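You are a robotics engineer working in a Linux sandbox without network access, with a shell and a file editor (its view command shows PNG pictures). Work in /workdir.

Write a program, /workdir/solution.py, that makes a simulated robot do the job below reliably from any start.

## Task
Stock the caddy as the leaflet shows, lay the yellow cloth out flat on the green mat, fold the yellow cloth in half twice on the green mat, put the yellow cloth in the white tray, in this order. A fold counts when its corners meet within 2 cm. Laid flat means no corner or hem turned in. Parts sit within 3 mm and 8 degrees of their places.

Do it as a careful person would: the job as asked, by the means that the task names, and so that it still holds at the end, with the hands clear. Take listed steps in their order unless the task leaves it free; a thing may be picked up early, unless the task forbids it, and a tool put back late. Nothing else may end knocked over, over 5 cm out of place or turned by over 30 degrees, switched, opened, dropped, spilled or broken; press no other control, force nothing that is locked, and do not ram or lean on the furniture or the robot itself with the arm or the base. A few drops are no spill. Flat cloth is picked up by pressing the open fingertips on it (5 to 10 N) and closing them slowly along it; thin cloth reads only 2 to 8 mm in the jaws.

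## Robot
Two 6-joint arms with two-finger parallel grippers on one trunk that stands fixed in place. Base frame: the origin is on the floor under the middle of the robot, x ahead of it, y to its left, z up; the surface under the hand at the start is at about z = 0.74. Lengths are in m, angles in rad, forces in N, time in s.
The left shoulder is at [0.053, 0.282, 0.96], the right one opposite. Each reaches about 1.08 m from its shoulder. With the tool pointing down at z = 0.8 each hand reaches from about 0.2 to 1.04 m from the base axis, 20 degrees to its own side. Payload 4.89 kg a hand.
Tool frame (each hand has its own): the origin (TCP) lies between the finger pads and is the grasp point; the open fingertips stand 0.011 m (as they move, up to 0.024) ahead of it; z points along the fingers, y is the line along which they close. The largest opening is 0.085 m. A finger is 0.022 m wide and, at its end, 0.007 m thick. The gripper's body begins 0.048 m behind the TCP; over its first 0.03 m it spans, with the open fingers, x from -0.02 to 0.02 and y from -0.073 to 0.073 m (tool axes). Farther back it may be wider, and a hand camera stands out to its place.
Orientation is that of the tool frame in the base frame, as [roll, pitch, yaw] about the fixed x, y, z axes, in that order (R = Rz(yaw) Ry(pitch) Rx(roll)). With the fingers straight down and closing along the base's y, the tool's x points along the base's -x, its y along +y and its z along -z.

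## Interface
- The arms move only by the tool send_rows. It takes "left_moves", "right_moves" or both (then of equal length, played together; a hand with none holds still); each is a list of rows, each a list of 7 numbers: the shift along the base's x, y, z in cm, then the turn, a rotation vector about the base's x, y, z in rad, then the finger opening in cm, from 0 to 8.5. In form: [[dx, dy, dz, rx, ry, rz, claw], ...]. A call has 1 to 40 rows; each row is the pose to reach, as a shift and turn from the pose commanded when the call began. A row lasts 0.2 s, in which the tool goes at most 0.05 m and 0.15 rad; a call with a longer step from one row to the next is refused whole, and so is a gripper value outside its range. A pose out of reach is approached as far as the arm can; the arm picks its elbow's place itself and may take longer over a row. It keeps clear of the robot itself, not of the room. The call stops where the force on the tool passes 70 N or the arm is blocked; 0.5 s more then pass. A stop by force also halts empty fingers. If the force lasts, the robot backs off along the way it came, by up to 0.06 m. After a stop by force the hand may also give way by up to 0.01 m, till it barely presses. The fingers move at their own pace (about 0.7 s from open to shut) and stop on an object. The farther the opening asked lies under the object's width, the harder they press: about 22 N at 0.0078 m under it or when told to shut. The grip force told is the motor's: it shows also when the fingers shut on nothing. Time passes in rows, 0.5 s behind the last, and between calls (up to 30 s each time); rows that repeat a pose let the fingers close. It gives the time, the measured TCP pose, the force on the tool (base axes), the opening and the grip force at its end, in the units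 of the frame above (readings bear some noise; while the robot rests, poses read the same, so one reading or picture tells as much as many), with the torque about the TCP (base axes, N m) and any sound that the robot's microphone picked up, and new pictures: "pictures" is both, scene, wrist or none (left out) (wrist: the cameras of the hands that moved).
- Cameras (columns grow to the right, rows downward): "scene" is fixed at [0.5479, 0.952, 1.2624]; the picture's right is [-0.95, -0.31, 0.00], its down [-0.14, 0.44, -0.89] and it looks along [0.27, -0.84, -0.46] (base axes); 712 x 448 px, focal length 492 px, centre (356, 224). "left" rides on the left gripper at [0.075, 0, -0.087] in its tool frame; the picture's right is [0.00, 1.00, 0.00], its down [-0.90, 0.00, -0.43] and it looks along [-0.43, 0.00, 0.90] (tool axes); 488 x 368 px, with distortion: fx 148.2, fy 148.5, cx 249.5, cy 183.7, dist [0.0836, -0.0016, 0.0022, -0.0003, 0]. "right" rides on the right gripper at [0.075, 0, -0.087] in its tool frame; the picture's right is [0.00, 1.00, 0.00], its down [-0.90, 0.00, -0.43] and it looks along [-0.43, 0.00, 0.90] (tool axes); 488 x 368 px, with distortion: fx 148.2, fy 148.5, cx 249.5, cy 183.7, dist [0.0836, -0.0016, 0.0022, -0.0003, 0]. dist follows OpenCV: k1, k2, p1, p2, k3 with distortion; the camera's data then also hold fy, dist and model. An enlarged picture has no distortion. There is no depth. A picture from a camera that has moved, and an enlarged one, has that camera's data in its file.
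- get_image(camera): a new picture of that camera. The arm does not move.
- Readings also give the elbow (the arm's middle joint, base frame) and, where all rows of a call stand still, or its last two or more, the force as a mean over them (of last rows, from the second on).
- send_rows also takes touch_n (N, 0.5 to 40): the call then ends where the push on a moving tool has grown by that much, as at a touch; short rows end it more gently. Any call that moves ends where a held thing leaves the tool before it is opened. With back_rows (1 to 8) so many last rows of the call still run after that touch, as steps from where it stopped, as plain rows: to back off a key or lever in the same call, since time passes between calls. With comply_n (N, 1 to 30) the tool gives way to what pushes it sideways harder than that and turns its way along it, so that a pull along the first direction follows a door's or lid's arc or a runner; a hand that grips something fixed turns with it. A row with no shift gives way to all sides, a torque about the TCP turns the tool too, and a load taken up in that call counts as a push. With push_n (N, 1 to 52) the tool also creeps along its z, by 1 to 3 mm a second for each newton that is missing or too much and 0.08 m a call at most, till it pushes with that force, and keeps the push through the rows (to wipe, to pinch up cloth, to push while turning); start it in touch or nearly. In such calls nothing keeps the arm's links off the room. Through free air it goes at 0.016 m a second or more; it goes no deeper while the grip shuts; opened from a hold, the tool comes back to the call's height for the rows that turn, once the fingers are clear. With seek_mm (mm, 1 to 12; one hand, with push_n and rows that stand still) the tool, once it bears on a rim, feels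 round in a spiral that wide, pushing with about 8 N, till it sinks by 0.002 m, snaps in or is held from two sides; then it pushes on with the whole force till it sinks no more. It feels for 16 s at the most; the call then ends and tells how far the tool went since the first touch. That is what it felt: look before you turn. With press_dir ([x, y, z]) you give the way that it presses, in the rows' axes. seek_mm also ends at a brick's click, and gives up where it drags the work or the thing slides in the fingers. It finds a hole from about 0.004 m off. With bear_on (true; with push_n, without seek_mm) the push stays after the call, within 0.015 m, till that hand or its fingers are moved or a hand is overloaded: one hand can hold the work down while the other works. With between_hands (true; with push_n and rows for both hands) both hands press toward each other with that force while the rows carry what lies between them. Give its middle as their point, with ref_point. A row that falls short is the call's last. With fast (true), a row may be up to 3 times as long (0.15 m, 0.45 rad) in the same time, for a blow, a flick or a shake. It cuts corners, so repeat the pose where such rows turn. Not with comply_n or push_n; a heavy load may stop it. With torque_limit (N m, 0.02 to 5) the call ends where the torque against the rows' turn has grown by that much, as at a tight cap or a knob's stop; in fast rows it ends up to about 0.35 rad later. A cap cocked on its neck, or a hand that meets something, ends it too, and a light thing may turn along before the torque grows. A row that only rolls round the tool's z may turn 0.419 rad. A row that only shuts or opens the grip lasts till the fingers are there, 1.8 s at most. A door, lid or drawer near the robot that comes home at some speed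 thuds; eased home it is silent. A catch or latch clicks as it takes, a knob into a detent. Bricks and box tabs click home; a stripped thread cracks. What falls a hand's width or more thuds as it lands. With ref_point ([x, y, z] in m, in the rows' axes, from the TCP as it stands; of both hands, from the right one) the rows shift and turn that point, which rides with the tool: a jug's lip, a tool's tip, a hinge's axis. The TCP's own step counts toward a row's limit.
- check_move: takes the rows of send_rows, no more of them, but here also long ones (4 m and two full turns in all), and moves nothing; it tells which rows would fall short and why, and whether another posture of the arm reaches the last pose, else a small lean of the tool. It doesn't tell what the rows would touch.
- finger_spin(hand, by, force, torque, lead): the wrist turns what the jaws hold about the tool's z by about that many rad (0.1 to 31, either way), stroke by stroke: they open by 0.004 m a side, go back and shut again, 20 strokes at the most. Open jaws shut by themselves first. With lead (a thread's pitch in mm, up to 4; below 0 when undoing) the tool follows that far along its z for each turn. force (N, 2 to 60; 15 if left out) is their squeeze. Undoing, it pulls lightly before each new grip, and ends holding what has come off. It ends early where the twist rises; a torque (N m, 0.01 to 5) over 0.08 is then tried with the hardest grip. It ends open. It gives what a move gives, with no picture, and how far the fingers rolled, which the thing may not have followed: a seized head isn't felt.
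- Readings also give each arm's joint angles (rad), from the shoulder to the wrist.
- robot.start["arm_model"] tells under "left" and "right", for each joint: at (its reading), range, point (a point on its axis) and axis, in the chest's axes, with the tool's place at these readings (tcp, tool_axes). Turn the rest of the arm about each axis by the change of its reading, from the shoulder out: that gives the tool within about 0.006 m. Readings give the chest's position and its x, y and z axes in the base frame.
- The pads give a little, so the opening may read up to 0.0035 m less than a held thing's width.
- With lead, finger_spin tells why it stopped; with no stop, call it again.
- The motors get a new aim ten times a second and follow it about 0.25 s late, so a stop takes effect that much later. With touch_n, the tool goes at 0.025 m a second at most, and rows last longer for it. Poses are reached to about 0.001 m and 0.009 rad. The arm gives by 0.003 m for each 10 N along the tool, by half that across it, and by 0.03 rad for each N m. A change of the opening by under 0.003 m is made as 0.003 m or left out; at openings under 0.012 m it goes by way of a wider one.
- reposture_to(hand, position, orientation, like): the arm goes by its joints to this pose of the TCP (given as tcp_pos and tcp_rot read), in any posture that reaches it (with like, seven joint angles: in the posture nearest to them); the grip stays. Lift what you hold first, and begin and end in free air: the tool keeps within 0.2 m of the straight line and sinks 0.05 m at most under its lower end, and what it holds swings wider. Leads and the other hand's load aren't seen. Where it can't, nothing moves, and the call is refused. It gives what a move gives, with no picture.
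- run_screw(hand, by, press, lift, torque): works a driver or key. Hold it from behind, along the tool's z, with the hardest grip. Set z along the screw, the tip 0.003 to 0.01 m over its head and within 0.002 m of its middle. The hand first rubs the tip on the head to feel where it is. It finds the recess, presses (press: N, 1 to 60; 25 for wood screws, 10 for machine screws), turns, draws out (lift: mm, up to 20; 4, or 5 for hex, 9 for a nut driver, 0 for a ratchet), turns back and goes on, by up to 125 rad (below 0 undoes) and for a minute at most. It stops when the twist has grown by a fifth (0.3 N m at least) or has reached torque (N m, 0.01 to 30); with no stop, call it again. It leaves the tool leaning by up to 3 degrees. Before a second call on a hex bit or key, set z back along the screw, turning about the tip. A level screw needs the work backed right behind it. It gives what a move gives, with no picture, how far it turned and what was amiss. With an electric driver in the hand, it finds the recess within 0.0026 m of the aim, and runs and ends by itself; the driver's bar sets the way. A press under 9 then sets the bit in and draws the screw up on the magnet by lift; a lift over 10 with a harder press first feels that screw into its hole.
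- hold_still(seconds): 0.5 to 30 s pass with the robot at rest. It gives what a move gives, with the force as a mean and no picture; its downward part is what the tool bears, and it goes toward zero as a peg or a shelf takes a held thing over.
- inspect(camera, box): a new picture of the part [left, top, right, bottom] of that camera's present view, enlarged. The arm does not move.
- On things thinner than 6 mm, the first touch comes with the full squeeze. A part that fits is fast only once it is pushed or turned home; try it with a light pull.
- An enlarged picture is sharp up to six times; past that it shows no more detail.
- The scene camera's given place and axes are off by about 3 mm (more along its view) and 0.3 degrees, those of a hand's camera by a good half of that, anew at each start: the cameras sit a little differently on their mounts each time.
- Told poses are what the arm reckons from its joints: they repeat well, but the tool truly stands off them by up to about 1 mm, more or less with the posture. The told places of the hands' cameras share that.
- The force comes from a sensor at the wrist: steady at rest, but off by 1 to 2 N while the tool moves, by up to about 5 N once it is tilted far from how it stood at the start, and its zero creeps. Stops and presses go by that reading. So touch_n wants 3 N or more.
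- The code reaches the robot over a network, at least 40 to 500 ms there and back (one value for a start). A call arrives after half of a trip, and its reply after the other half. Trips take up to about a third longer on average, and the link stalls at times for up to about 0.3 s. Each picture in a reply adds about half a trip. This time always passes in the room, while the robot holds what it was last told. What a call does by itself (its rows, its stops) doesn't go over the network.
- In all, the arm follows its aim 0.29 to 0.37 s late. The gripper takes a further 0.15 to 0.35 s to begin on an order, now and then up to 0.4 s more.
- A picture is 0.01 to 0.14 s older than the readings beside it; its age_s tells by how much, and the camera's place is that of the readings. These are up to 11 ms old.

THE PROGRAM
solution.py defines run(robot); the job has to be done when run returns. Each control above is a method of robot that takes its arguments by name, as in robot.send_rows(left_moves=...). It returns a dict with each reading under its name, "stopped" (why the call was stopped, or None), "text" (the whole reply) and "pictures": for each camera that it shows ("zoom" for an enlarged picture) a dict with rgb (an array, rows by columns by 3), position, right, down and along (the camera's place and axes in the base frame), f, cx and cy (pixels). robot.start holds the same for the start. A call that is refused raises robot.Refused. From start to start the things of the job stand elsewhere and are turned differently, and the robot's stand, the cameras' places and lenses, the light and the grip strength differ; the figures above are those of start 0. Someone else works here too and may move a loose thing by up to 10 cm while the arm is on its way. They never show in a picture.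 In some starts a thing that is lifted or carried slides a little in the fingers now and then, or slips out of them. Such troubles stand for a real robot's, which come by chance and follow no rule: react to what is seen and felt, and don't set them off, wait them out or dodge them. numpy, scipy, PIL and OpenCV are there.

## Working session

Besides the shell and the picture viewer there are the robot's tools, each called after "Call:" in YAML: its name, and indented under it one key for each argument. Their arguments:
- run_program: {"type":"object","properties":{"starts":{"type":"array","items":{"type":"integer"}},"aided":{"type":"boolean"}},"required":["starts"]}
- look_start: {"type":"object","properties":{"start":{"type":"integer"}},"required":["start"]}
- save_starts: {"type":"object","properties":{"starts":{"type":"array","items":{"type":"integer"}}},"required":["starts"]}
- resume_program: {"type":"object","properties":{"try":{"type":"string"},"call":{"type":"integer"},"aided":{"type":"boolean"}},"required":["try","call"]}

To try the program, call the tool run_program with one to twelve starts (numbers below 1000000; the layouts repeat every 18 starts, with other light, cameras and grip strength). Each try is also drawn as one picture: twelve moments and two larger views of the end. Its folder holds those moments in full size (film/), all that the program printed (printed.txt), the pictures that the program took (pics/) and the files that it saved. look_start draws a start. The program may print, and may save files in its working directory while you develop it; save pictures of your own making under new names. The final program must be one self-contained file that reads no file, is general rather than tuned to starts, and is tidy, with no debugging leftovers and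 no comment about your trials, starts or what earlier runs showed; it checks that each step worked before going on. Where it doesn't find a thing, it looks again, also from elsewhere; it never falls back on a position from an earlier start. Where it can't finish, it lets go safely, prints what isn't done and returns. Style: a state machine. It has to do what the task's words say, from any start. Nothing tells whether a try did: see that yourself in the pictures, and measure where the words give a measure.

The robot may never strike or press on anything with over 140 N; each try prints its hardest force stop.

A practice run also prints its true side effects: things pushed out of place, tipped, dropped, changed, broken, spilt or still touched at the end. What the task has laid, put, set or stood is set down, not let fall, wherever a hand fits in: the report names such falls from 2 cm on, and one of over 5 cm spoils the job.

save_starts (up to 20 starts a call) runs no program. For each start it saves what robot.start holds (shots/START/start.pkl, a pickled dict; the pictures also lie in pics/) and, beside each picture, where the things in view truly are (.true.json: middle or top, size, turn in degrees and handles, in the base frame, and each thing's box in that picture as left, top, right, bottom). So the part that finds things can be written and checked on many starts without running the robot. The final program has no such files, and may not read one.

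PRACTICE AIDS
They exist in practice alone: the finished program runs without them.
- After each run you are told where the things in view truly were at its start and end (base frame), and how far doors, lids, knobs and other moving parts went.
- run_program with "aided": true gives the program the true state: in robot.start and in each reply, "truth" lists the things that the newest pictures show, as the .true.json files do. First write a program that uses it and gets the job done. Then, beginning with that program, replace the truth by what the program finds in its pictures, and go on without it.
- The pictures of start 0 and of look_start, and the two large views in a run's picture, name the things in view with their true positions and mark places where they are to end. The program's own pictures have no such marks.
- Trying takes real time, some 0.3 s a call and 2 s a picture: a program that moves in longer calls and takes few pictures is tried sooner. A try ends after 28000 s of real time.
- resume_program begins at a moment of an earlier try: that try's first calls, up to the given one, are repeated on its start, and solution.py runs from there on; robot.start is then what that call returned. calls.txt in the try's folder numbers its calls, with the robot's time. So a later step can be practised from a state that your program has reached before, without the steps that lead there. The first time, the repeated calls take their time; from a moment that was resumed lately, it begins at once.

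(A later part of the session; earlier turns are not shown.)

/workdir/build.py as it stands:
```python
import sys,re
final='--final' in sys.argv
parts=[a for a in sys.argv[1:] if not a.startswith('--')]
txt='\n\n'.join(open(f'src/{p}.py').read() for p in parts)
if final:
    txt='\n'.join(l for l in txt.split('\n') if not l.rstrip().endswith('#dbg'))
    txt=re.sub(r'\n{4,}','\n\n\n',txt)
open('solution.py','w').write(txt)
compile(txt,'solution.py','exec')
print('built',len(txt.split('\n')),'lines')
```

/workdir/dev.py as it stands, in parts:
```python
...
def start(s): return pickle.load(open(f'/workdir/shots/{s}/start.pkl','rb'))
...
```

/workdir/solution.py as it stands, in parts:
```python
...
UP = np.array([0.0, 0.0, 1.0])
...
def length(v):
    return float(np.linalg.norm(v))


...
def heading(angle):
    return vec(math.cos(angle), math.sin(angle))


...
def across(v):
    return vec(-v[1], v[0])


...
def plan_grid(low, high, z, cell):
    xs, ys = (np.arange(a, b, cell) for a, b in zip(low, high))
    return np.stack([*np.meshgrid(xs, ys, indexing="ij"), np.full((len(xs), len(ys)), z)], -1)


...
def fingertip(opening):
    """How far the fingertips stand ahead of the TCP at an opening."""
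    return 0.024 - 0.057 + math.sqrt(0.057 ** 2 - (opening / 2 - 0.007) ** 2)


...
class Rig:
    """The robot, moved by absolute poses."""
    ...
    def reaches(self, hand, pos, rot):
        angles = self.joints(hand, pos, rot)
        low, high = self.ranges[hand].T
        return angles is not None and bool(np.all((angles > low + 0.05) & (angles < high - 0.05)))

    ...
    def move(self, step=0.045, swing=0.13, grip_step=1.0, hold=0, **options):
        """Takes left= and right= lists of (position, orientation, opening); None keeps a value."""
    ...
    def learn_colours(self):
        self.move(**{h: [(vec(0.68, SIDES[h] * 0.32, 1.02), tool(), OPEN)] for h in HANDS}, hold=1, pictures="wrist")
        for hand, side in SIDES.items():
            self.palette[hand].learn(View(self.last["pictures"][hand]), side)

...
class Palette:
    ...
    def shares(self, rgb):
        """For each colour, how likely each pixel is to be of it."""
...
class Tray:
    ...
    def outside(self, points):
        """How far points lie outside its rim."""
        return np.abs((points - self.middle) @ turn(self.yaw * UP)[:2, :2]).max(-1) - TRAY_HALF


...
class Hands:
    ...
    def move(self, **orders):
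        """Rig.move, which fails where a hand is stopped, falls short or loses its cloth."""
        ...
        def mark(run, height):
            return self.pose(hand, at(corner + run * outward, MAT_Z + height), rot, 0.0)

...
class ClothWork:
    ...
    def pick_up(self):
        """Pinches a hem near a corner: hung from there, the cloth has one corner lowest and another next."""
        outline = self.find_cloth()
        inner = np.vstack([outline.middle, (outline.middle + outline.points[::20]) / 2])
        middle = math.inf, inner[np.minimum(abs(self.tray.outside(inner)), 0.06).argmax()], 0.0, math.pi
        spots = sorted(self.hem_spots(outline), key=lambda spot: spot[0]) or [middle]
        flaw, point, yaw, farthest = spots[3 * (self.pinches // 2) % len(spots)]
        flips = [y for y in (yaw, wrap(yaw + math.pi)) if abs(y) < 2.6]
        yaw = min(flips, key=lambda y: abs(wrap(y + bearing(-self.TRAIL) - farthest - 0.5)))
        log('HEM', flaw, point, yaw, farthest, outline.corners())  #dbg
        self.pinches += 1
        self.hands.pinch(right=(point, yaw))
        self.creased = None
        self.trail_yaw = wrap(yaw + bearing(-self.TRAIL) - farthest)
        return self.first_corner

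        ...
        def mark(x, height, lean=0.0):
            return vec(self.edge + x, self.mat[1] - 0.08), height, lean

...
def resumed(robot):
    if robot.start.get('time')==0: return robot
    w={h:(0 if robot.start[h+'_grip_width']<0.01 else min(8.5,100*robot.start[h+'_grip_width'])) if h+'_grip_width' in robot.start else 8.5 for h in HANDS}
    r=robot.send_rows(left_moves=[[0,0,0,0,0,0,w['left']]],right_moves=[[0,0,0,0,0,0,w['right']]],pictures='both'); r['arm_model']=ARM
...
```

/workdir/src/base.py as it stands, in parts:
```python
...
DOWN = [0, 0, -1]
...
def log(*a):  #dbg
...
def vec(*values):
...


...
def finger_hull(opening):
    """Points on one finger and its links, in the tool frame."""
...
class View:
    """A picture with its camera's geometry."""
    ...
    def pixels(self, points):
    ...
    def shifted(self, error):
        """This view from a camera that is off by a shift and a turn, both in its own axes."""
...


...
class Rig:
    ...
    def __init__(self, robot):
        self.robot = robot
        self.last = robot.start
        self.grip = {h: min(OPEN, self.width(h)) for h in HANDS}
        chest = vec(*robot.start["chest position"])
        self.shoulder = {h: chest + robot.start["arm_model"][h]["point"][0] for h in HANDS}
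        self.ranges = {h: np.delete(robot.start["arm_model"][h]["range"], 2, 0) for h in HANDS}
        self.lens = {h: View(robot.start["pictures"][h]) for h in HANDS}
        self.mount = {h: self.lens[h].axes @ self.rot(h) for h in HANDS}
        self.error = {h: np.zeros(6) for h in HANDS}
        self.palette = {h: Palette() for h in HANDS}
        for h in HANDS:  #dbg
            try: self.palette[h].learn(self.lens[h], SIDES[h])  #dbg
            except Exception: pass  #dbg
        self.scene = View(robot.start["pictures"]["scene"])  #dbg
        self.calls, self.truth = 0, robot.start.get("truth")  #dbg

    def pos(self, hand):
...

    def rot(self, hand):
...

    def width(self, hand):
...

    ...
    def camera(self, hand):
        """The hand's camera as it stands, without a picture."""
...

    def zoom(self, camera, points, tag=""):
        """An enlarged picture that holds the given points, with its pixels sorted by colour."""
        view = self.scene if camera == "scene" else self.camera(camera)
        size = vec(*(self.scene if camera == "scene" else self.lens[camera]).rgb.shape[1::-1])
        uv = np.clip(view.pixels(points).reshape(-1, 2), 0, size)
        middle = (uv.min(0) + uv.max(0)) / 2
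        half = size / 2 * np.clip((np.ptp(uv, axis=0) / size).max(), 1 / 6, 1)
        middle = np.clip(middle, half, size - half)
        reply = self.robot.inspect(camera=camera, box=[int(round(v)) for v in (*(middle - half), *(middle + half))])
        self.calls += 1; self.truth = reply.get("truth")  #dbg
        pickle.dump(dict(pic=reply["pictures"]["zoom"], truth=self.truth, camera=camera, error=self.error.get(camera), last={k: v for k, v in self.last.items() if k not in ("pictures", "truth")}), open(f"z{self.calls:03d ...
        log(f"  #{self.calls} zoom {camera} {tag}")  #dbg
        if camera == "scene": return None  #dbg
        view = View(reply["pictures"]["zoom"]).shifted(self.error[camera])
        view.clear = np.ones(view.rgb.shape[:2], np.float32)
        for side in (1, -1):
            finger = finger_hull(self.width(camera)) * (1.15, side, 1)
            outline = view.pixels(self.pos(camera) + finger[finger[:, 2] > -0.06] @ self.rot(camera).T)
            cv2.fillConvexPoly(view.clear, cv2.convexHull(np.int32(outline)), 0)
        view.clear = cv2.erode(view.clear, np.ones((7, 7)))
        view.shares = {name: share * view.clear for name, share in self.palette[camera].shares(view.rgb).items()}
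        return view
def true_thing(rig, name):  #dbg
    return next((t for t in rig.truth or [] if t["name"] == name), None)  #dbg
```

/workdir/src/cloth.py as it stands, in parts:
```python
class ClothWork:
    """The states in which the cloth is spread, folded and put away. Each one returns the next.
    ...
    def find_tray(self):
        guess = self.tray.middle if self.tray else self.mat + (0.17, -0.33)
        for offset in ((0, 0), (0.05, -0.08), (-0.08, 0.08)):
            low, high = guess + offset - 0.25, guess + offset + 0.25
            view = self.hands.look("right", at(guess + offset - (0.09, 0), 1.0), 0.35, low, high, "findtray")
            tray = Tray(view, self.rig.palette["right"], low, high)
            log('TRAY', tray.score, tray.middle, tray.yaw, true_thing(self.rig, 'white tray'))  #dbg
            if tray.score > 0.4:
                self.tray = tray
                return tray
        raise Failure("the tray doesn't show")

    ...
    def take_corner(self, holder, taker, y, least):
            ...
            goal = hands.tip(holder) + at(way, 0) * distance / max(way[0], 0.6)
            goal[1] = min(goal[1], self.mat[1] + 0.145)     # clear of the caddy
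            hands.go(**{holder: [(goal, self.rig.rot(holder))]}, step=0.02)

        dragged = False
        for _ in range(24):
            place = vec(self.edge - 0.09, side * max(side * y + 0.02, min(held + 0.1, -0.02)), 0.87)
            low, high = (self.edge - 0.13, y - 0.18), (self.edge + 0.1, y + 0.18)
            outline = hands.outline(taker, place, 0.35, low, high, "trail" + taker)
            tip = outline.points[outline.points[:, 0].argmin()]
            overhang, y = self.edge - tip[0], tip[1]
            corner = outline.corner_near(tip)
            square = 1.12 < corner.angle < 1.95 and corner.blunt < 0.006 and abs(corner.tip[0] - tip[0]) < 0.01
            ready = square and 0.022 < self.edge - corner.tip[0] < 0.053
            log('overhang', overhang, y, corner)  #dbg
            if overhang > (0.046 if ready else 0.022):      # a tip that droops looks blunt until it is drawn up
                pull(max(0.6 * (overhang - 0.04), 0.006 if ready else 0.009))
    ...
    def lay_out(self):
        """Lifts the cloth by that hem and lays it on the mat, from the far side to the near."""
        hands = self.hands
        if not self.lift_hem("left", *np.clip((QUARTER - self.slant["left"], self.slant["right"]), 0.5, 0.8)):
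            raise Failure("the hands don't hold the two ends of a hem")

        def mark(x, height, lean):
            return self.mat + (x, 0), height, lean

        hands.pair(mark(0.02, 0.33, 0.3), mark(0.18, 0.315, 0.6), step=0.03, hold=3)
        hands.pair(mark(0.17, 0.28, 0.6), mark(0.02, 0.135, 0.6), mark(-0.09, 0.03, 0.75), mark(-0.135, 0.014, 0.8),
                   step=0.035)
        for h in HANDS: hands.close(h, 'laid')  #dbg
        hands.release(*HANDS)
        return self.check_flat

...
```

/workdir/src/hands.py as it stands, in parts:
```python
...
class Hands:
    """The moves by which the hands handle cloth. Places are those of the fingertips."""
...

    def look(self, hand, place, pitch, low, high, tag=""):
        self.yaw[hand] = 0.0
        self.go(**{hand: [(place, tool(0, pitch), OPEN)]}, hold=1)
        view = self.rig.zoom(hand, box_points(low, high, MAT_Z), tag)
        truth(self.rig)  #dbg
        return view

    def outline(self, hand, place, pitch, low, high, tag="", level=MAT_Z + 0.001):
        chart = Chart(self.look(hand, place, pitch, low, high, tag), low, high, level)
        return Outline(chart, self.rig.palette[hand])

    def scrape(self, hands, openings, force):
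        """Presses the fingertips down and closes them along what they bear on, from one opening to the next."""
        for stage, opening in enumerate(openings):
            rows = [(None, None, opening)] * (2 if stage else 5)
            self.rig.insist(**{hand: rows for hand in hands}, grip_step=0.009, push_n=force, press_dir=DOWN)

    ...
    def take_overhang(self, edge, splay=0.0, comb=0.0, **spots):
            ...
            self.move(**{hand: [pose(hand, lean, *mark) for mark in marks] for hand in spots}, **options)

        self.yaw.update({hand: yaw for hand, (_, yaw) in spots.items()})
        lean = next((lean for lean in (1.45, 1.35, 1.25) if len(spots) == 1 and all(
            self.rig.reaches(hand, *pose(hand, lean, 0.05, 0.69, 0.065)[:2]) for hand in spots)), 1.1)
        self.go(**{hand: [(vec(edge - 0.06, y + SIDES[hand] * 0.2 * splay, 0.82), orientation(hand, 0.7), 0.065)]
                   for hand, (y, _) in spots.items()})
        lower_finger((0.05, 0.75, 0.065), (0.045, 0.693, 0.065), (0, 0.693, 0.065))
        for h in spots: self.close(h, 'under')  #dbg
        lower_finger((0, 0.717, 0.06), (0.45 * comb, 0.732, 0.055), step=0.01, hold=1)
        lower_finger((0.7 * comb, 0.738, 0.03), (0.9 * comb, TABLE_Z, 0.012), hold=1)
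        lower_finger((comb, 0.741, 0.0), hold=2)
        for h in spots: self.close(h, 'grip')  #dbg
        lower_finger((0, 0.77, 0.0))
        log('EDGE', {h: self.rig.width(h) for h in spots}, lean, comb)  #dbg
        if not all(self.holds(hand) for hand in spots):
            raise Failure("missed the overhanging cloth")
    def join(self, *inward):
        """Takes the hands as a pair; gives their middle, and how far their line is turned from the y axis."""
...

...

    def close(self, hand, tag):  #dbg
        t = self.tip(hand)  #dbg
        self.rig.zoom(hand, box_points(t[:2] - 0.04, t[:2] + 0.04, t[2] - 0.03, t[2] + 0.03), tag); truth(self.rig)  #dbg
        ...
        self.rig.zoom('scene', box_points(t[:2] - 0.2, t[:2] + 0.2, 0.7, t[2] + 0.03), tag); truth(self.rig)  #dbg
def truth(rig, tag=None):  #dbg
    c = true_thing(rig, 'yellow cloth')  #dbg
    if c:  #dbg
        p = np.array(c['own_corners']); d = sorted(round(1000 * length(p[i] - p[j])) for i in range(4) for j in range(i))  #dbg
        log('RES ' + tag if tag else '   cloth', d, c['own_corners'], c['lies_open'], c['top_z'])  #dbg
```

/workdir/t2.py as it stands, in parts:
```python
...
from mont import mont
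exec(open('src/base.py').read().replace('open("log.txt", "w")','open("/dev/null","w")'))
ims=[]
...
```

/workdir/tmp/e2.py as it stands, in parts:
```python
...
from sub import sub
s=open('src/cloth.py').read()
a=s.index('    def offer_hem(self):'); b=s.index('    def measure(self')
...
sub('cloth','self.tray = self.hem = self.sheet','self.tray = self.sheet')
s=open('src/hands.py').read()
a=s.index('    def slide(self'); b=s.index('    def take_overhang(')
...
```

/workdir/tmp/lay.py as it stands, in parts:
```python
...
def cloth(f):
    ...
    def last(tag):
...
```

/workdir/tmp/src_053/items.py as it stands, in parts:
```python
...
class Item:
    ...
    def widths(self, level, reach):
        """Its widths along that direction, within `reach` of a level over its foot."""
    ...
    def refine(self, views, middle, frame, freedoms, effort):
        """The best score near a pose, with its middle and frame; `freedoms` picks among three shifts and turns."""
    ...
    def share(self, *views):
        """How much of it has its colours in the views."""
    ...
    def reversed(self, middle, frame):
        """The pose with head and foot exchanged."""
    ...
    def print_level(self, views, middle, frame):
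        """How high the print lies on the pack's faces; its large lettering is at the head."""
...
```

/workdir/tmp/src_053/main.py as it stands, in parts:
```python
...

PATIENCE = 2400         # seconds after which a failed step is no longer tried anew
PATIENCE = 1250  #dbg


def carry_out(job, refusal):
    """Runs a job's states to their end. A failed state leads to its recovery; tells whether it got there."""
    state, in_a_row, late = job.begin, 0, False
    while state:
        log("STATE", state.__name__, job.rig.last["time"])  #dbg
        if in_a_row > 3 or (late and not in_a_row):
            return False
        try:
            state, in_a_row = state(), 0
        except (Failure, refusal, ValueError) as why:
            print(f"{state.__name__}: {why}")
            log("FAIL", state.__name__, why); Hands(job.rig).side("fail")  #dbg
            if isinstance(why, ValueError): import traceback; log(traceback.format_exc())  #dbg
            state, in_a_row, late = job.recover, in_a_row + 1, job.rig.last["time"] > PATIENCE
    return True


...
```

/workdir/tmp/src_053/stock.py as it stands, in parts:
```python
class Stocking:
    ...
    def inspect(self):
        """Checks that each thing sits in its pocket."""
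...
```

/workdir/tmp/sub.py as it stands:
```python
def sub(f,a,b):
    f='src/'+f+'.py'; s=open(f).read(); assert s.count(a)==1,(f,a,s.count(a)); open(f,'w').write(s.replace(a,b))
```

```bash
cd /workdir; cat src/stock.py
```

```text
class Stocking:
    """The states in which the left hand stocks the caddy. Each one returns the next."""

    TRAVEL_Z = 0.93         # the TCP's height for passing over everything
    CARRY_Z = 0.882         # the same for the foot of a carried thing
    LOOKOUTS = ((0.72, 0.12), (0.7, 0.52), (0.86, 0.33), (0.86, 0.62), (0.88, 0.05), (0.74, -0.15))
    WRIST = ((0.13, 0.042), (0.16, 0.042), (0.19, 0.045), (0.22, 0.055), (0.26, 0.06))     # balls behind the TCP
    HANDY = 1.9             # a thing that lies with its head this way can be stood up in one turn

    def __init__(self, rig):
        self.rig = rig
        self.items = cleaning_set()
        self.caddy = Caddy(self.items, rig.palette["left"])
        self.yaw = self.pitch = 0.0
        self.item = self.plan = self.held = None
        self.calibrated = self.surveyed = False
        self.turns = 0

    def missing(self):
        return [f"stocking the {item.name}" for item in self.items if not item.stocked]

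    def go(self, pos, yaw=None, pitch=None, opening=None, **options):
        """Moves the TCP in a line, turning by way of the front, where the wrist is free."""
        rig, start = self.rig, self.rig.pos("left")
        yaw, pitch = self.yaw if yaw is None else yaw, self.pitch if pitch is None else pitch
        count = max(1, math.ceil(abs(yaw - self.yaw) / 0.8))
        way = []
        for t in np.arange(1, count + 1) / count:
            place = start + t * (pos - start)
            rot = tool(self.yaw + t * (yaw - self.yaw), self.pitch + t * (pitch - self.pitch))
            way.append((place, rig.within_reach("left", place, rot), opening))
        self.yaw, self.pitch = yaw, pitch
        stop = rig.move(left=way, **options)
        if stop and "touch_n" not in options:
            raise Failure(stop)
        return stop

    def rise(self, above=0.0):
        pos = self.rig.pos("left")
        if pos[2] < self.TRAVEL_Z + above - 0.01:
            rot = self.rig.within_reach("left", at(pos, self.TRAVEL_Z + above), self.rig.rot("left"))
            if self.rig.move(left=[(at(pos, self.TRAVEL_Z + above), rot, None)]):
                raise Failure("the hand can't rise")

    def free_spot(self):
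        return self.caddy.middle + (-0.18, -0.36)

    def room(self, tcps, rots, opening, beside):
        """For each pose of the hand, its least distance from all but the thing `beside`; -1 out of reach."""
        hull = hand_hull(opening)
        padding = np.r_[np.zeros(len(hull)), [radius for _, radius in self.WRIST]]
        hull = np.vstack([hull, [(0, 0, -behind) for behind, _ in self.WRIST]])
        points = tcps[:, None] + np.einsum("nij,kj->nki", rots, hull)
        posts = np.array([post for item in self.items if item is not beside for post in item.posts()])
        posts = posts[np.argsort(np.linalg.norm(posts[:, :2] - tcps[0, :2], axis=1))[:70]]
        outside = np.linalg.norm(points[:, :, None, :2] - posts[:, :2], axis=-1) - posts[:, 2]
        above = points[:, :, None, 2] - posts[:, 3]
        gaps = np.where(above > 0, np.hypot(np.maximum(outside, 0), above), outside).min(2) - padding
        floor = points[..., 2] - padding - np.where(self.caddy.covers(points, 0.004), CADDY_Z, TABLE_Z)
        fits = [self.rig.reaches("left", p, r) and self.rig.reaches("left", p + 0.06 * UP, r) for p, r in zip(tcps, rots)]
        return np.where(fits, np.minimum(np.minimum(gaps, 3 * floor).min(1), 0.012), -1)

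    def grip_point(self, item, foot, rot):
        """Where the TCP is when the hand, turned as `rot`, holds the item standing at `foot`."""
        dip = 0.011 * abs(rot[2, 0])
        reach = fingertip(item.width) - 0.008
        return foot + (item.grip + dip + 0.008 * -rot[2, 2]) * UP - reach * rot[:, 2]

    def plan_grip(self, item):
        """The yaw for taking, the pitch and the yaw for putting that leave the hand the most room."""
        ends = [(item.foot, item.yaw, 0.014), (self.caddy.seat(item), self.caddy.yaw + QUARTER, item.play)]
        plans = []
        for pitch in (0.52, -0.52) if item.tall else (0, 0.15, -0.15, 0.3, -0.3, 0.45, -0.45):
            choices = []
            for foot, along, play in ends:
                yaws = np.arange(-2.7, 2.71, 0.15) if item.round else wrap(along + vec(0, math.pi))
                rots = np.array([tool(yaw, pitch) for yaw in yaws])
                tcps = np.array([self.grip_point(item, foot, rot) for rot in rots])
                choices.append((yaws, self.room(tcps, rots, item.width + play, item)))
            (take, take_gaps), (put, put_gaps) = choices
            gaps = np.minimum.outer(take_gaps, put_gaps)
            worth = (gaps + 0.2 * np.add.outer(take_gaps, put_gaps) - 0.005 * abs(pitch)
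                     - 0.0005 * (abs(np.subtract.outer(take, put)) + abs(take)[:, None]))
            i, j = np.unravel_index(worth.argmax(), worth.shape)
            plans.append((worth[i, j], gaps[i, j], take[i], pitch, put[j]))
        _, gap, *plan = max(plans)
        log('PLAN', item.name, gap, np.array(plan))  #dbg
        self.gap = gap  #dbg
        if gap < -0.004:
            raise Failure(f"no room to handle the {item.name}")
        return plan

    def fallen_point(self, item, level, rot):
        """Where the TCP is when the hand, turned as `rot`, holds the item at a level as it lies."""
        tip = item.foot + level * item.frame[:, 2] + 0.008 * rot[:, 2]
        ground = max(item.points()[:, 2].min(), TABLE_Z + 0.001)
        tip[2] = max(tip[2], ground + 0.003 + 0.011 * abs(rot[2, 0]))
        return tip - fingertip(item.widths(level, 0.011).max()) * rot[:, 2]

    def fallen_grips(self, item):
        """The grips on a fallen thing that leave the hand room, as (room, level, opening, yaw, pitch)."""
        free = item.round and item.frame[2, 2] < -0.9
        yaws = np.arange(-2.7, 2.71, 0.45) if free else wrap(bearing(item.closing()) + vec(QUARTER, -QUARTER))
        angles = list(itertools.product(yaws, np.linspace(-0.9, 0.9, 19)))
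        rots = np.array([tool(*pair) for pair in angles])
        for level in item.holds():
            opening = min(item.widths(level, 0.025).max() + 0.012, OPEN)
            tcps = np.array([self.fallen_point(item, level, rot) for rot in rots])
            for room, tcp, rot, pair in zip(self.room(tcps, rots, opening, item), tcps, rots, angles):
                x, _, z = ((item.points() - tcp) @ rot).T
                at_palm = np.any(z < np.where(abs(x) < 0.03, -0.044, -0.07))
                at_leaflet = (tcp - 0.25 * rot[:, 2])[0] > max(self.caddy.middle[0], tcp[0]) + 0.03
                if room > 0 and not at_palm and not at_leaflet:
                    yield room, level, opening, *pair

    def plan_turn(self, item):
        """A grip on a fallen thing, with the yaw and pitch that set it down upright or else a step nearer to that."""
        axis, spot = item.frame[:, 2], self.free_spot()
        goals = ((0, 0), (QUARTER, self.HANDY), (-QUARTER, self.HANDY - math.pi), (QUARTER, 0), (math.pi, 0))
        plans = []
        for room, level, opening, yaw, pitch in self.fallen_grips(item):
            held = (item.points() - self.fallen_point(item, level, tool(yaw, pitch))) @ tool(yaw, pitch)
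            for rank, (tilt, end_yaw) in enumerate(goals):
                end_pitch = wrap(pitch + math.atan2(axis[:2] @ heading(yaw), axis[2]) - tilt)
                if -0.5 < end_pitch < 0.78:
                    rot = tool(end_yaw, end_pitch)
                    tcp = at(spot, TABLE_Z + 0.002 - (held @ rot[2]).min())
                    if self.room(tcp[None], rot[None], opening, item)[0] > 0.003:
                        worth = room - 0.005 * max(abs(pitch), abs(end_pitch)) - 0.1 * abs(level - item.waist)
                        plans.append((room > 0.004, -rank, worth, (level, opening, yaw, pitch, end_yaw, end_pitch)))
                        break
        log('TURN', item.name, len(plans), *([max(plans)[1], max(plans)[2], np.array(max(plans)[3])] if plans else []))  #dbg
        return max(plans)[-1] if plans else None

    def calibrate(self):
        """Finds how the hand's camera sits on its mount, from the caddy's rings seen at three yaws."""
        rig, caddy = self.rig, self.caddy
        sights = []
        for yaw in (0.0, 1.4, -1.4):
            self.go(at(caddy.middle - (0.05, 0), self.TRAVEL_Z), yaw, 0.0, OPEN, hold=1)
            view = rig.zoom("left", caddy.corners(0.005), "calib")
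            sights += [(view, item, view.pixels(point)) for item, point in caddy.rings(view).items()]
        if len(sights) < 12:
            raise Failure("the caddy's rings don't show")

        def misfit(x):
            caddy.middle, caddy.yaw = x[6:8], x[8]
            misses = [(view.shifted(x[:6]).on_level(pixel, CADDY_Z) - caddy.pocket(item))[:2] / 0.0003
                      for view, item, pixel in sights]
            return np.concatenate([*misses, x[:3] / 0.002, x[3:6] / 0.004])

        best = optimize.least_squares(misfit, vec(*np.zeros(6), *caddy.middle, caddy.yaw), x_scale=0.001, loss="soft_l1")
        log('CALIB', len(sights), best.x * 1000, np.abs(misfit(best.x)).max())  #dbg
        rig.error["left"], caddy.middle, caddy.yaw = best.x[:6], best.x[6:8], best.x[8]
        self.calibrated = True

    def begin(self):
        self.rig.learn_colours()
        self.rig.move(right=[(resting_place("right"), tool(), OPEN)])
        return self.survey

    def look_from(self, x, y):
        self.go(vec(x, y, 1.02), 0.0, 0.0, OPEN, hold=1)
        return self.rig.zoom("left", box_points((x - 0.2, y - 0.27), (x + 0.25, y + 0.27), TABLE_Z), "survey")

    def survey(self):
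        """Looks over the bench for the caddy and all that isn't in it yet, from more places where one doesn't show."""
        self.rise()
        views = [self.look_from(*place) for place in self.LOOKOUTS[:3]]
        found = [item for item in self.items if item.stocked]
        if not self.calibrated or 2 * len(self.caddy.rings(views[2])) < len(self.items) - len(found):
            self.caddy.search(views[2])
            for item in found:
                self.caddy.enter(item)
        for item in sorted(self.items, key=lambda item: item.colour == "black"):
            if item.stocked:
                item.doubtful |= item.share(views[2]) < 0.3
            else:
                before = item.foot
                item.doubtful |= not item.upright
                if item.search(views, found, before if item.doubtful else None) < 0.55:
                    views += [self.look_from(*place) for place in self.LOOKOUTS[len(views):]]
                    item.search(views, found, before)
                item.doubtful |= item.share(*views) < 0.45 or (before is not None and length(item.foot - before) > 0.008)
                log('FOUND', item.name, item.share(*views), off(self.rig, item), item.doubtful)  #dbg
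                found.append(item)
        if not self.calibrated:
            self.calibrate()
        self.surveyed = True
        return self.examine

    def examine(self):
        """Looks from three sides at each thing that may have fallen over."""
        rig, caddy = self.rig, self.caddy
        for item in (item for item in self.items if item.doubtful):
            views, guess = [], item.middle[:2]
            self.rise()
            for offset in ((-0.06, 0), (0.13, 0.15), (0.13, -0.15)):
                place = np.minimum(guess + offset, (caddy.middle[0] + 0.06, 1))
                self.go(at(place, self.TRAVEL_Z), 0.0, 0.0, OPEN, hold=1)
                views.append(rig.zoom("left", box_points(guess - 0.09, guess + 0.09, CADDY_Z), "examine"))
            item.fit_fallen(views)
            log('EXAM', item.name, item.share(*views), item.middle, math.degrees(math.acos(item.frame[2, 2])), math.degrees(bearing(item.frame[:, 2])), true_thing(rig, item.name))  #dbg
            item.stocked = item.upright and length(item.foot - caddy.seat(item)) < 0.006
            if item.share(*views) < 0.5:
                item.decoys.append(guess)
                raise Failure(f"the {item.name} doesn't show")
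            if item.upright:
                levels = (POCKET_Z, CADDY_Z) if caddy.covers(item.foot, 0) else (TABLE_Z,)
                item.foot = at(item.middle, min(levels, key=lambda z: abs(z - item.foot[2])))
                item.frame = turn(item.yaw * UP)
            item.doubtful = False
        return self.locate

    def locate(self):
        """Measures the next thing from above, after a look at its neighbours."""
        rig = self.rig
        item = self.item = next((item for item in self.items if not item.stocked), None)
        if item is None:
            return self.inspect
        yaw = self.plan_grip(item)[0] if item.upright else 0.0
        self.rise()
        aside = 0.1 * (item.round and item.upright) * across(heading(yaw))  # shows its side; the jaws centre it that way
        self.go(at(item.middle[:2] + 0.07 * heading(yaw) + aside, self.TRAVEL_Z), yaw, 0.0, OPEN, hold=1)
        if not self.surveyed:
            view = rig.zoom("left", box_points(item.foot - 0.2, item.foot + 0.2, TABLE_Z), "around")
            for other in self.items:
                if not other.stocked and 0.08 < length((other.foot - view.position)[:2]) < 0.25:
                    log('  near', other.name, other.share(view))  #dbg
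                    if other.share(view) < 0.3:
                        return self.survey
        self.surveyed = False
        reach = 0.05 if item.upright else 0.08
        view = rig.zoom("left", box_points(item.middle - reach, item.middle + reach, item.middle[2]), "top")
        moved = item.fit(view)
        log('TOP', item.name, item.share(view), moved, off(rig, item))  #dbg
        if item.share(view) < 0.45 or moved > 0.02:
            raise Failure(f"the {item.name} isn't where it was")
        return self.take if item.upright else self.turn_up

    def grasp(self, tcp, width):
        """Goes down beside the thing and closes on it."""
        rig, item = self.rig, self.item
        if self.go(tcp, touch_n=6, hold=1):
            raise Failure(f"something is in the way at the {item.name}")
        rig.move(left=[(None, None, width - 0.012)], hold=2)
        log('GRIP', rig.width("left"))  #dbg
        if abs(rig.width("left") - width) > 0.008:
            raise Failure(f"missed the {item.name}")
        self.held = (item.points() - rig.pos("left")) @ rig.rot("left")

    def take(self):
        rig, item = self.rig, self.item
        yaw, pitch, _ = self.plan = self.plan_grip(item)
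        grip = self.grip_point(item, item.foot, tool(yaw, pitch))
        top = item.foot[2] + item.height
        self.go(at(grip, max(0.905, top + 0.04)), yaw, pitch, item.width + 0.014)
        self.go(at(grip, top + 0.04), hold=1)
        view = rig.zoom("left", box_points(item.foot - 0.035, item.foot + 0.035, item.foot[2], top), "pre")
        moved = item.fit(view)
        log('PRE', item.share(view), moved * 1000)  #dbg
        if item.share(view) < 0.45 or moved > 0.005:
            raise Failure(f"the {item.name} has moved")
        self.grasp(grip, item.width)
        return self.put

    def put(self):
        rig, item, caddy = self.rig, self.item, self.caddy
        _, pitch, yaw = self.plan

        def holding(z):
            return self.grip_point(item, at(caddy.pocket(item), z), tool(yaw, pitch))

        def foot_z():
            return rig.pos("left")[2] - holding(0)[2]

        self.go(at(rig.pos("left"), holding(self.CARRY_Z)[2]), step=0.03)
        DROP(self, holding(self.CARRY_Z), yaw)  #dbg
        self.go(holding(self.CARRY_Z), yaw, step=0.035, hold=1)
        rings = caddy.rings(rig.zoom("left", caddy.corners(0), "rings"))
        before = caddy.pocket(item)  #dbg
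        if not rings:
            raise Failure("the caddy isn't where it was")
        caddy.settle(rings)
        log('RINGS', len(rings), (caddy.pocket(item) - before) * 1000, caddy.yaw)  #dbg
        if not item.round:
            yaw += wrap(caddy.yaw + QUARTER - yaw, math.pi)
        self.go(holding(CADDY_Z + 0.06), yaw)
        self.go(holding(CADDY_Z + 0.012), step=0.025, hold=1)
        self.go(holding(POCKET_Z - 0.003), step=0.003, touch_n=5)
        log('DOWN', foot_z(), rig.force('left'))  #dbg
        if foot_z() > POCKET_Z + 0.008:
            rig.move(left=[(None, None, None)], hold=4, push_n=9, seek_mm=5, press_dir=[0, 0, -1])
            log('SEEK', foot_z(), (rig.pos('left') - holding(foot_z())) * 1000)  #dbg
        if foot_z() > POCKET_Z + 0.012:
            raise Failure(f"the {item.name} doesn't go into its pocket")
        if not self.holds():
            raise Failure(f"the {item.name} slipped from the hand")
        self.let_go(item.play)
        caddy.enter(item)
        view = rig.zoom("left", box_points(item.foot - 0.04, item.foot + 0.04, CADDY_Z, POCKET_Z + item.height), "seated")
        log('SEATED', item.share(view))  #dbg
        if item.share(view) < 0.3:
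            item.stocked = False
            raise Failure(f"the {item.name} doesn't show in its pocket")
        self.turns = 0
        return self.locate

    def turn_up(self):
        """Takes a fallen thing and sets it down at the free spot, upright or nearer to that."""
        item = self.item
        self.turns += 1
        if self.turns > 12:
            raise Failure(f"the {item.name} won't stand")
        plan = self.plan_turn(item)
        if plan is None or (self.turns % 3 == 0 and length(item.middle[:2] - self.free_spot()) > 0.08):
            return self.nudge
        level, opening, yaw, pitch, *end = plan
        grip = self.fallen_point(item, level, tool(yaw, pitch))
        self.go(at(grip, self.TRAVEL_Z), yaw, pitch, opening)
        self.go(grip + 0.05 * UP, step=0.02, hold=1)
        self.grasp(grip, item.widths(level, 0.011).max())
        self.set_down(*end)
        item.doubtful = True
        return self.examine

    def nudge(self):
        """Draws a fallen thing a little way into the open, with the fingertips on top of it."""
        item, strokes = self.item, []
        closing, width = item.closing(), item.widths(item.waist, 0.011).max()
        rot = tool(wrap(bearing(closing) + QUARTER, math.pi))
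        for way in (closing, -closing, across(closing), -across(closing)):
            runs = np.outer((0.015, 0.025, 0.04), at(way, 0))
            gain = self.room(self.fallen_point(item, item.waist, rot) + runs, np.array([rot] * 3), width, item).sum()
            top = at(item.middle[:2] - 0.008 * way, item.points()[:, 2].max() + TIP + 0.003)
            for yaw in wrap(bearing(way) + vec(0, math.pi)):
                room = self.room(top + runs - runs[0], np.array([tool(yaw)] * 3), 0.0, item).min()
                strokes.append((gain + 5 * room, top, way, yaw))
        _, top, way, yaw = max(strokes, key=lambda stroke: stroke[0])
        log('NUDGE', np.array([s[0] for s in strokes]), way, top)  #dbg
        self.go(at(top, self.TRAVEL_Z), yaw, 0.0, 0.0)
        self.go(top + 0.05 * UP)
        self.go(top, touch_n=6, hold=1)
        self.rig.move(left=[(None, None, None)] * 5 + [(self.rig.pos("left") + at(0.036 * way, 0), None, None)],
                      step=0.006, push_n=4, press_dir=[0, 0, -1])
        item.doubtful = True
        return self.examine

    def holds(self):
        return self.held is not None and self.rig.width("left") > self.rig.grip["left"] + 0.003

    def set_down(self, yaw, pitch):
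        """Carries what the hand holds to the free spot and lowers it until it touches."""
        spot = self.free_spot()
        lowest = (self.held @ tool(yaw, pitch).T)[:, 2].min()
        self.rise(0.02)
        self.go(at(spot, self.TRAVEL_Z + 0.02), step=0.035, pitch=0.0)
        self.go(at(spot, TABLE_Z + 0.11), yaw, pitch)
        self.go(at(spot, TABLE_Z + 0.02 - lowest), step=0.025, hold=1)
        self.go(at(spot, TABLE_Z - 0.015 - lowest), step=0.003, touch_n=5)
        log('SETDOWN', self.rig.pos('left')[2] + lowest, self.rig.force('left'))  #dbg
        self.item.foot, self.item.frame = at(spot, TABLE_Z), np.eye(3)
        self.let_go(0.016)

    def let_go(self, play):
        self.rig.move(left=[(None, None, min(self.rig.width("left") + play, OPEN))], hold=1)
        self.held = None
        self.rise()

    def inspect(self):
        """Checks that each thing sits in its pocket."""
        self.go(at(self.caddy.middle - (0.05, 0), 1.0), 0.0, 0.0, OPEN, hold=1)
        view = self.rig.zoom("left", self.caddy.corners(0.04), "stocked")
        for item in self.items:
            item.doubtful = item.share(view) < 0.45
            log('CHECK', item.name, item.share(view), off(self.rig, item), true_thing(self.rig, item.name))  #dbg
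        self.item = None
        if any(item.doubtful for item in self.items):
            self.examine()
        return self.survey if self.missing() else None

    def recover(self):
        """Sets down what the hand still holds, and lets a fallen thing come to rest."""
        if self.holds():
            self.set_down(0.0, self.pitch)
        elif self.rig.pos("left")[2] < self.TRAVEL_Z - 0.01:
            self.let_go(0.004)
        self.held = None
        self.rig.robot.hold_still(seconds=3)
        if self.item and self.calibrated:
            self.item.doubtful = True
        return self.survey if self.calibrated else self.begin
def DROP(*a): pass  #dbg
def off(rig, item):  #dbg
    t = true_thing(rig, item.name)  #dbg
    return None if t is None else (np.round((item.foot[:2] + item.frame[:2, 2] * item.height / 2 - t['centre'][:2]) * 1000, 1), None if item.round else round(wrap(math.degrees(item.yaw) - t['yaw'], 180), 1))  #dbg
```

```bash
cd /workdir; cp -r src tmp/src_061; python3 - <<'E'
import sys,re; sys.path.insert(0,'tmp')
from sub import sub
s=open('src/base.py').read()
a=s.index('    def zoom(self, camera, points, tag=""):'); b=s.index('def true_thing')
s=s[:a]+'''    def zoom(self, hand, points):
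        """An enlarged picture that holds the given points, with its pixels sorted by colour."""
        size = vec(*self.lens[hand].rgb.shape[1::-1])
        uv = np.clip(self.camera(hand).pixels(points).reshape(-1, 2), 0, size)
        half = size / 2 * np.clip((np.ptp(uv, axis=0) / size).max(), 1 / 6, 1)
        middle = np.clip((uv.min(0) + uv.max(0)) / 2, half, size - half)
        reply = self.robot.inspect(camera=hand, box=[int(round(v)) for v in (*(middle - half), *(middle + half))])
        self.calls += 1; self.truth = reply.get("truth"); tag = getattr(self, 'state', '')  #dbg
        pickle.dump(dict(pic=reply["pictures"]["zoom"], truth=self.truth, camera=hand, error=self.error[hand], last={k: v for k, v in self.last.items() if k not in ("pictures", "truth")}), open(f"z{self.calls:03d}_{tag}.pkl", "wb"))  #dbg
        log(f"  #{self.calls} zoom {hand} {tag}")  #dbg
        view = View(reply["pictures"]["zoom"]).shifted(self.error[hand])
        view.clear = np.ones(view.rgb.shape[:2], np.float32)
        for side in (1, -1):
            finger = finger_hull(self.width(hand)) * (1.15, side, 1)
            outline = view.pixels(self.pos(hand) + finger[finger[:, 2] > -0.06] @ self.rot(hand).T)
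            cv2.fillConvexPoly(view.clear, cv2.convexHull(np.int32(outline)), 0)
        view.clear = cv2.erode(view.clear, np.ones((7, 7)))
        view.shares = {name: share * view.clear for name, share in self.palette[hand].shares(view.rgb).items()}
        return view
'''+s[b:]
s='''"""Stocks the caddy, then spreads the cloth on the mat, folds it twice and puts it in the tray.

The job is two state machines, Stocking and ClothWork. A state does one step, checks it and returns the next state;
where the check fails, the machine's recovery frees the hands and leads back to a fresh look at the bench.
Places are in the base frame, in metres and radians.
"""
'''+s
s=s.replace('        self.scene = View(robot.start["pictures"]["scene"])  #dbg\n','')
open('src/base.py','w').write(s)
s=open('src/stock.py').read()
s=re.sub(r'(zoom\("left", .*?), "\w+"\)',r'\1)',s).replace('press_dir=[0, 0, -1]','press_dir=DOWN')
open('src/stock.py','w').write(s)
s=open('src/hands.py').read()
s=s.replace(', high, tag="")',', high)').replace('MAT_Z), tag)\n        truth','MAT_Z))\n        truth').replace('high, tag="", level','high, level').replace('low, high, tag), low','low, high), low')
a=s.index("    def close(self, hand, tag):"); b=s.index("def truth(")
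s=s[:a]+s[b:]
s='\n'.join(l for l in s.split('\n') if 'self.close(' not in l)
open('src/hands.py','w').write(s)
s=open('src/cloth.py').read()
for t in ('"mat"','"findtray"','"seek"','"heap"','"trail" + taker','"flat"','"wiped"','"fold1"','"fold2"','"even"','"tray"','tag=""','tag'):
    s=s.replace(', '+t+')',')').replace(', '+t+',',',')
s=re.sub(r"; hands\.side\(.*?\)  #dbg","  #dbg",s); s=re.sub(r"hands\.(side|close)\(.*?\); ","",s)
s='\n'.join(l for l in s.split('\n') if 'hands.close(' not in l)
s=s.replace("truth(self.rig); log('SHEET'","truth(self.rig, 'sheet'); log('SHEET'")
open('src/cloth.py','w').write(s)
sub('main','; Hands(job.rig).side("fail")','')
sub('main','job.rig.last["time"])  #dbg','job.rig.last["time"]); job.rig.state = state.__name__  #dbg')
sub('main','PATIENCE = 2400 ','PATIENCE = 1800 ')
sub('main','PATIENCE = 1250  #dbg\n','')
E
python3 build.py base colour items stock sight hands cloth main --final; grep -n 'tag\|"scene"\|dbg\|log(' solution.py; awk 'length>120{print FILENAME": "FNR": "length": "$0}' solution.py
python3 - <<'E'
import re,ast,collections
s=open('/workdir/solution.py').read(); t=ast.parse(s)
names=collections.Counter(re.findall(r'[A-Za-z_]\w*',s))
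for n in ast.walk(t):
    if isinstance(n,(ast.FunctionDef,ast.ClassDef)) and names[n.name]<2: print('unused def',n.name)
st=collections.Counter(); ld=collections.Counter()
for n in ast.walk(t):
    if isinstance(n,ast.Attribute): (st if isinstance(n.ctx,ast.Store) else ld)[n.attr]+=1
print('attrs never read',[a for a in st if not ld[a]])
for f in ast.walk(t):
    if isinstance(f,ast.FunctionDef):
        S={n.id for n in ast.walk(f) if isinstance(n,ast.Name) and isinstance(n.ctx,ast.Store)}|{a.arg for a in f.args.args}; L={n.id for n in ast.walk(f) if isinstance(n,ast.Name) and isinstance(n.ctx,ast.Load)}
        u=S-L-{'_','self'}
        if u: print(f.name,u)
G={n.id for b in t.body if isinstance(b,ast.Assign) for n in ast.walk(b) if isinstance(n,ast.Name) and isinstance(n.ctx,ast.Store)}
print([g for g in G if names[g]<2])
import builtins
D={n.id for n in ast.walk(t) if isinstance(n,ast.Name) and isinstance(n.ctx,ast.Store)}|{n.name for n in ast.walk(t) if isinstance(n,(ast.FunctionDef,ast.ClassDef))}|{n.arg for n in ast.walk(t) if isinstance(n,ast.arg)}|set(dir(builtins))|{'copy','itertools','math','cv2','np','ndimage','optimize','Rotation','why'}
print('undefined',{n.id for n in ast.walk(t) if isinstance(n,ast.Name)}-D)
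E
```

```text
built 1819 lines
344:        shade = np.log((rgb.astype(np.float32) + 8) / (self.bench + 8))
1265:        for stage, opening in enumerate(openings):
1266:            rows = [(None, None, opening)] * (2 if stage else 5)
solution.py: 431: 125:         return [level for level in levels if np.ptp(self.widths(level, 0.011)) < 0.005 < self.widths(level, 0.011).min() / 2]
solution.py: 512: 124:         grids = [plan_grid(self.middle[:2] - 0.08, self.middle[:2] + 0.08, z, 0.003) for z in np.arange(0.745, 0.83, 0.006)]
solution.py: 523: 124:         poses = [self.refine(views, *pose, list(range(6)), 250) for pose in ((middle, frame), self.reversed(middle, frame))]
solution.py: 524: 122:         _, middle, self.frame = max(poses, key=lambda pose: pose[0] if self.round else self.print_level(views, *pose[1:]))
solution.py: 701: 122:         fits = [self.rig.reaches("left", p, r) and self.rig.reaches("left", p + 0.06 * UP, r) for p, r in zip(tcps, rots)]
solution.py: 790: 121:         best = optimize.least_squares(misfit, vec(*np.zeros(6), *caddy.middle, caddy.yaw), x_scale=0.001, loss="soft_l1")
solution.py: 821: 121:                 item.doubtful |= item.share(*views) < 0.45 or (before is not None and length(item.foot - before) > 0.008)
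solution.py: 858: 121:         aside = 0.1 * (item.round and item.upright) * across(heading(yaw))  # shows its side; the jaws centre it that way
solution.py: 1118: 122:         peaks = (best == ndimage.maximum_filter1d(best, 9)) & (best > np.maximum(0.012 + 0.8 * insets, 0.25 * best.max()))
solution.py: 1307: 121:         self.rig.move(**{hand: [mark(-0.05, 0.0035), mark(-0.012, 0.0035), mark(-0.008, -0.002)]}, step=0.006, touch_n=5)
solution.py: 1321: 122:             return lower_tip + rot[:, 1] * np.sign(rot[2, 1]) * opening / 2 - rot[:, 2] * fingertip(opening), rot, opening
solution.py: 1748: 121:             if not (strokes_left and 0.0135 < shortfall < 0.03 and length(inset) > 0.011 and tray.outside(tip) < -0.014):
attrs never read []
pick_up {'flaw'}
[]
undefined set()
```

```bash
cd /workdir; python3 - <<'E'
import sys,re; sys.path.insert(0,'tmp')
from sub import sub
sub('items','''        return [level for level in levels if np.ptp(self.widths(level, 0.011)) < 0.005 < self.widths(level, 0.011).min() / 2]
''','''        return [level for level in levels
                if np.ptp(self.widths(level, 0.011)) < 0.005 and self.widths(level, 0.011).min() > 0.01]
''')
sub('items','''        grids = [plan_grid(self.middle[:2] - 0.08, self.middle[:2] + 0.08, z, 0.003) for z in np.arange(0.745, 0.83, 0.006)]
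''','''        low, high = self.middle[:2] - 0.08, self.middle[:2] + 0.08
        grids = [plan_grid(low, high, z, 0.003) for z in np.arange(0.745, 0.83, 0.006)]
''')
sub('items','''        poses = [self.refine(views, *pose, list(range(6)), 250) for pose in ((middle, frame), self.reversed(middle, frame))]
''','''        poses = [self.refine(views, *pose, list(range(6)), 250)
                 for pose in ((middle, frame), self.reversed(middle, frame))]
''')
sub('items','''        _, middle, self.frame = max(poses, key=lambda pose: pose[0] if self.round else self.print_level(views, *pose[1:]))
''','''        scores = [score if self.round else self.print_level(views, *pose) for score, *pose in poses]
        _, middle, self.frame = poses[np.argmax(scores)]
''')
sub('stock','''        fits = [self.rig.reaches("left", p, r) and self.rig.reaches("left", p + 0.06 * UP, r) for p, r in zip(tcps, rots)]
''','''        fits = [all(self.rig.reaches("left", p + lift * UP, r) for lift in (0, 0.06)) for p, r in zip(tcps, rots)]
''')
sub('stock','''        best = optimize.least_squares(misfit, vec(*np.zeros(6), *caddy.middle, caddy.yaw), x_scale=0.001, loss="soft_l1")
''','''        guess = vec(*np.zeros(6), *caddy.middle, caddy.yaw)
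        best = optimize.least_squares(misfit, guess, x_scale=0.001, loss="soft_l1")
''')
sub('stock','''                item.doubtful |= item.share(*views) < 0.45 or (before is not None and length(item.foot - before) > 0.008)
''','''                moved = before is not None and length(item.foot - before) > 0.008
                item.doubtful |= moved or item.share(*views) < 0.45
''')
sub('stock','''        aside = 0.1 * (item.round and item.upright) * across(heading(yaw))  # shows its side; the jaws centre it that way
''','''        # A round thing is seen from its side; the jaws will centre it along that line of sight.
        aside = 0.1 * (item.round and item.upright) * across(heading(yaw))
''')
sub('sight','''        peaks = (best == ndimage.maximum_filter1d(best, 9)) & (best > np.maximum(0.012 + 0.8 * insets, 0.25 * best.max()))
''','''        least = np.maximum(0.012 + 0.8 * insets, 0.25 * best.max())     # farther in, wrinkles cast shade too
        peaks = (best == ndimage.maximum_filter1d(best, 9)) & (best > least)
''')
sub('hands','''        self.rig.move(**{hand: [mark(-0.05, 0.0035), mark(-0.012, 0.0035), mark(-0.008, -0.002)]}, step=0.006, touch_n=5)
''','''        sweep = [mark(-0.05, 0.0035), mark(-0.012, 0.0035), mark(-0.008, -0.002)]
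        self.rig.move(**{hand: sweep}, step=0.006, touch_n=5)
''')
sub('hands','''            return lower_tip + rot[:, 1] * np.sign(rot[2, 1]) * opening / 2 - rot[:, 2] * fingertip(opening), rot, opening
''','''            return lower_tip + rot @ vec(0, np.sign(rot[2, 1]) * opening / 2, -fingertip(opening)), rot, opening
''')
sub('cloth','''            if not (strokes_left and 0.0135 < shortfall < 0.03 and length(inset) > 0.011 and tray.outside(tip) < -0.014):
''','''            room = length(inset) > 0.011 and tray.outside(tip) < -0.014     # for a finger on the lower layers
            if not (strokes_left and room and 0.0135 < shortfall < 0.03):
''')
sub('cloth',"flaw, point, yaw, farthest = spots","_, point, yaw, farthest = spots")
sub('cloth',"log('HEM', flaw, point","log('HEM', point")
E
cat > src/exp31.py <<'E'


def run(robot):
    rig = Rig(resumed(robot))
    job = ClothWork(rig); hands = job.hands
    rig.learn_colours()
    class O: pass
    job.mat, job.edge = vec(0.8195, -0.0165), 0.594; hands.wall = job.mat[1] - 0.55
    job.sheet = O(); job.sheet.corner = {(1, 1): vec(0.872, 0.077)}
    job.begin = job.check_folds
    def stop(): print('recover'); return None
    job.recover = stop
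    print(carry_out(job, robot.Refused), job.done)
E
python3 build.py base colour items stock sight hands cloth main --final;  awk 'length>120{print FILENAME": "FNR": "length": "$0}' solution.py; python3 build.py base colour sight hands cloth main res exp31
```

```text
built 1829 lines
built 1259 lines
```

Call:
resume_program:
  try: "052_start72"
  call: 198
  aided: true

```text
start 72: the program ran to its end; ended at 459 s after 30 calls; force stops 0; side effects: none; picture: runs/062_start72/film.png
truly, at the start (base frame, m): air blower middle [0.714, 0.305, 0.802], turned -87.0 degrees; acetone dropper middle [0.736, 0.206, 0.785], turned 82.0 degrees; alcohol dropper middle [0.827, 0.185, 0.785], turned 103.0 degrees; swab tube middle [0.786, 0.275, 0.787], turned 131.0 degrees; inspection loupe middle [0.674, 0.237, 0.763], turned -80.0 degrees; lens tissue pack middle [0.709, 0.521, 0.771], turned 114.0 degrees; finger cot tub middle [0.777, 0.381, 0.765], turned -3.0 degrees; lens brush middle [0.696, 0.436, 0.786], turned -100.0 degrees; yellow cloth middle [0.731, -0.386, 0.759], its own corners [[0.697, -0.3, 0.741], [0.743, -0.351, 0.741], [0.735, -0.356, 0.778], [0.627, -0.472, 0.741]], 29% lying open; green mat top [0.82, -0.02, 0.742], turned -90.0 degrees; white tray top [0.999, -0.338, 0.744], turned -70.0 degrees; white tray middle [0.999, -0.338, 0.752], turned -70.0 degrees
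truly, at the end (base frame, m): air blower middle [0.714, 0.305, 0.802], turned -87.0 degrees; acetone dropper middle [0.739, 0.701, 0.785], turned 125.0 degrees; alcohol dropper middle [0.83, 0.701, 0.785], turned 133.0 degrees; swab tube middle [0.649, 0.701, 0.787], turned -157.0 degrees; inspection loupe middle [0.651, 0.801, 0.763], turned -137.0 degrees; lens tissue pack middle [0.709, 0.521, 0.771], turned 114.0 degrees; finger cot tub middle [0.777, 0.381, 0.765], turned -3.0 degrees; lens brush middle [0.696, 0.436, 0.786], turned -100.0 degrees; yellow cloth middle [0.993, -0.342, 0.749], its own corners [[0.909, -0.287, 0.745], [0.91, -0.286, 0.746], [0.907, -0.286, 0.748], [0.908, -0.296, 0.752]], 26% lying open; green mat top [0.82, -0.02, 0.742], turned -90.0 degrees; white tray top [0.999, -0.338, 0.744], turned -70.0 degrees; cleaning caddy middle [0.89, 0.34, 0.754], turned -90.0 degrees
True 3
```

```bash
cd /workdir; grep -E "^(STATE|RES|EVEN|INNER|SHORT|TOWGRIP|FAIL|INTRAY|STRAY)|stopped" runs/062_start72/log.txt | cut -c1-190
```

```text
STATE check_folds 386.0
RES sheet [3, 7, 8, 8, 9, 9] [[0.869, 0.075, 0.743], [0.867, 0.077, 0.744], [0.875, 0.08, 0.744], [0.869, 0.079, 0.75]] 0.27 0.757
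STRAY [0.0207]
INNER 4:0.117
INNER 
SHORT 0.0024 [0.0042 0.0076]
INNER 4:0.117
INNER 
STATE put_away 399.5
TOWGRIP 0.0064 0.36
RES grip [3, 7, 8, 8, 9, 9] [[0.869, 0.075, 0.743], [0.867, 0.077, 0.744], [0.875, 0.08, 0.744], [0.869, 0.079, 0.75]] 0.27 0.757
RES tow [3, 7, 8, 8, 9, 9] [[0.869, 0.075, 0.743], [0.867, 0.077, 0.744], [0.875, 0.08, 0.744], [0.869, 0.079, 0.75]] 0.27 0.757
RES let [3, 7, 8, 8, 9, 9] [[0.869, 0.075, 0.743], [0.867, 0.077, 0.744], [0.875, 0.08, 0.744], [0.869, 0.079, 0.75]] 0.27 0.757
RES pat [3, 7, 8, 8, 9, 9] [[0.869, 0.075, 0.743], [0.867, 0.077, 0.744], [0.875, 0.08, 0.744], [0.869, 0.079, 0.75]] 0.27 0.757
STATE even_corners 446.8
INNER 
INNER 9:0.108 28:0.011 34:0.011
INNER 
INNER 9:0.108 28:0.011 34:0.011
RES even [2, 4, 4, 11, 11, 12] [[0.909, -0.287, 0.745], [0.91, -0.286, 0.746], [0.907, -0.286, 0.748], [0.908, -0.296, 0.752]] 0.26 0.761
EVEN Sheet([ 0.993 -0.343] L[144. 146. 148. 140.] a[75, 85, 91, 91] g[4.4 2.7 3.2 2.7] r2.3) 0.0091
STATE check_tray 453.1
RES tray [2, 4, 4, 11, 11, 12] [[0.909, -0.287, 0.745], [0.91, -0.286, 0.746], [0.907, -0.286, 0.748], [0.908, -0.296, 0.752]] 0.26 0.761
INTRAY -0.0225
STRAY [0.021]
```

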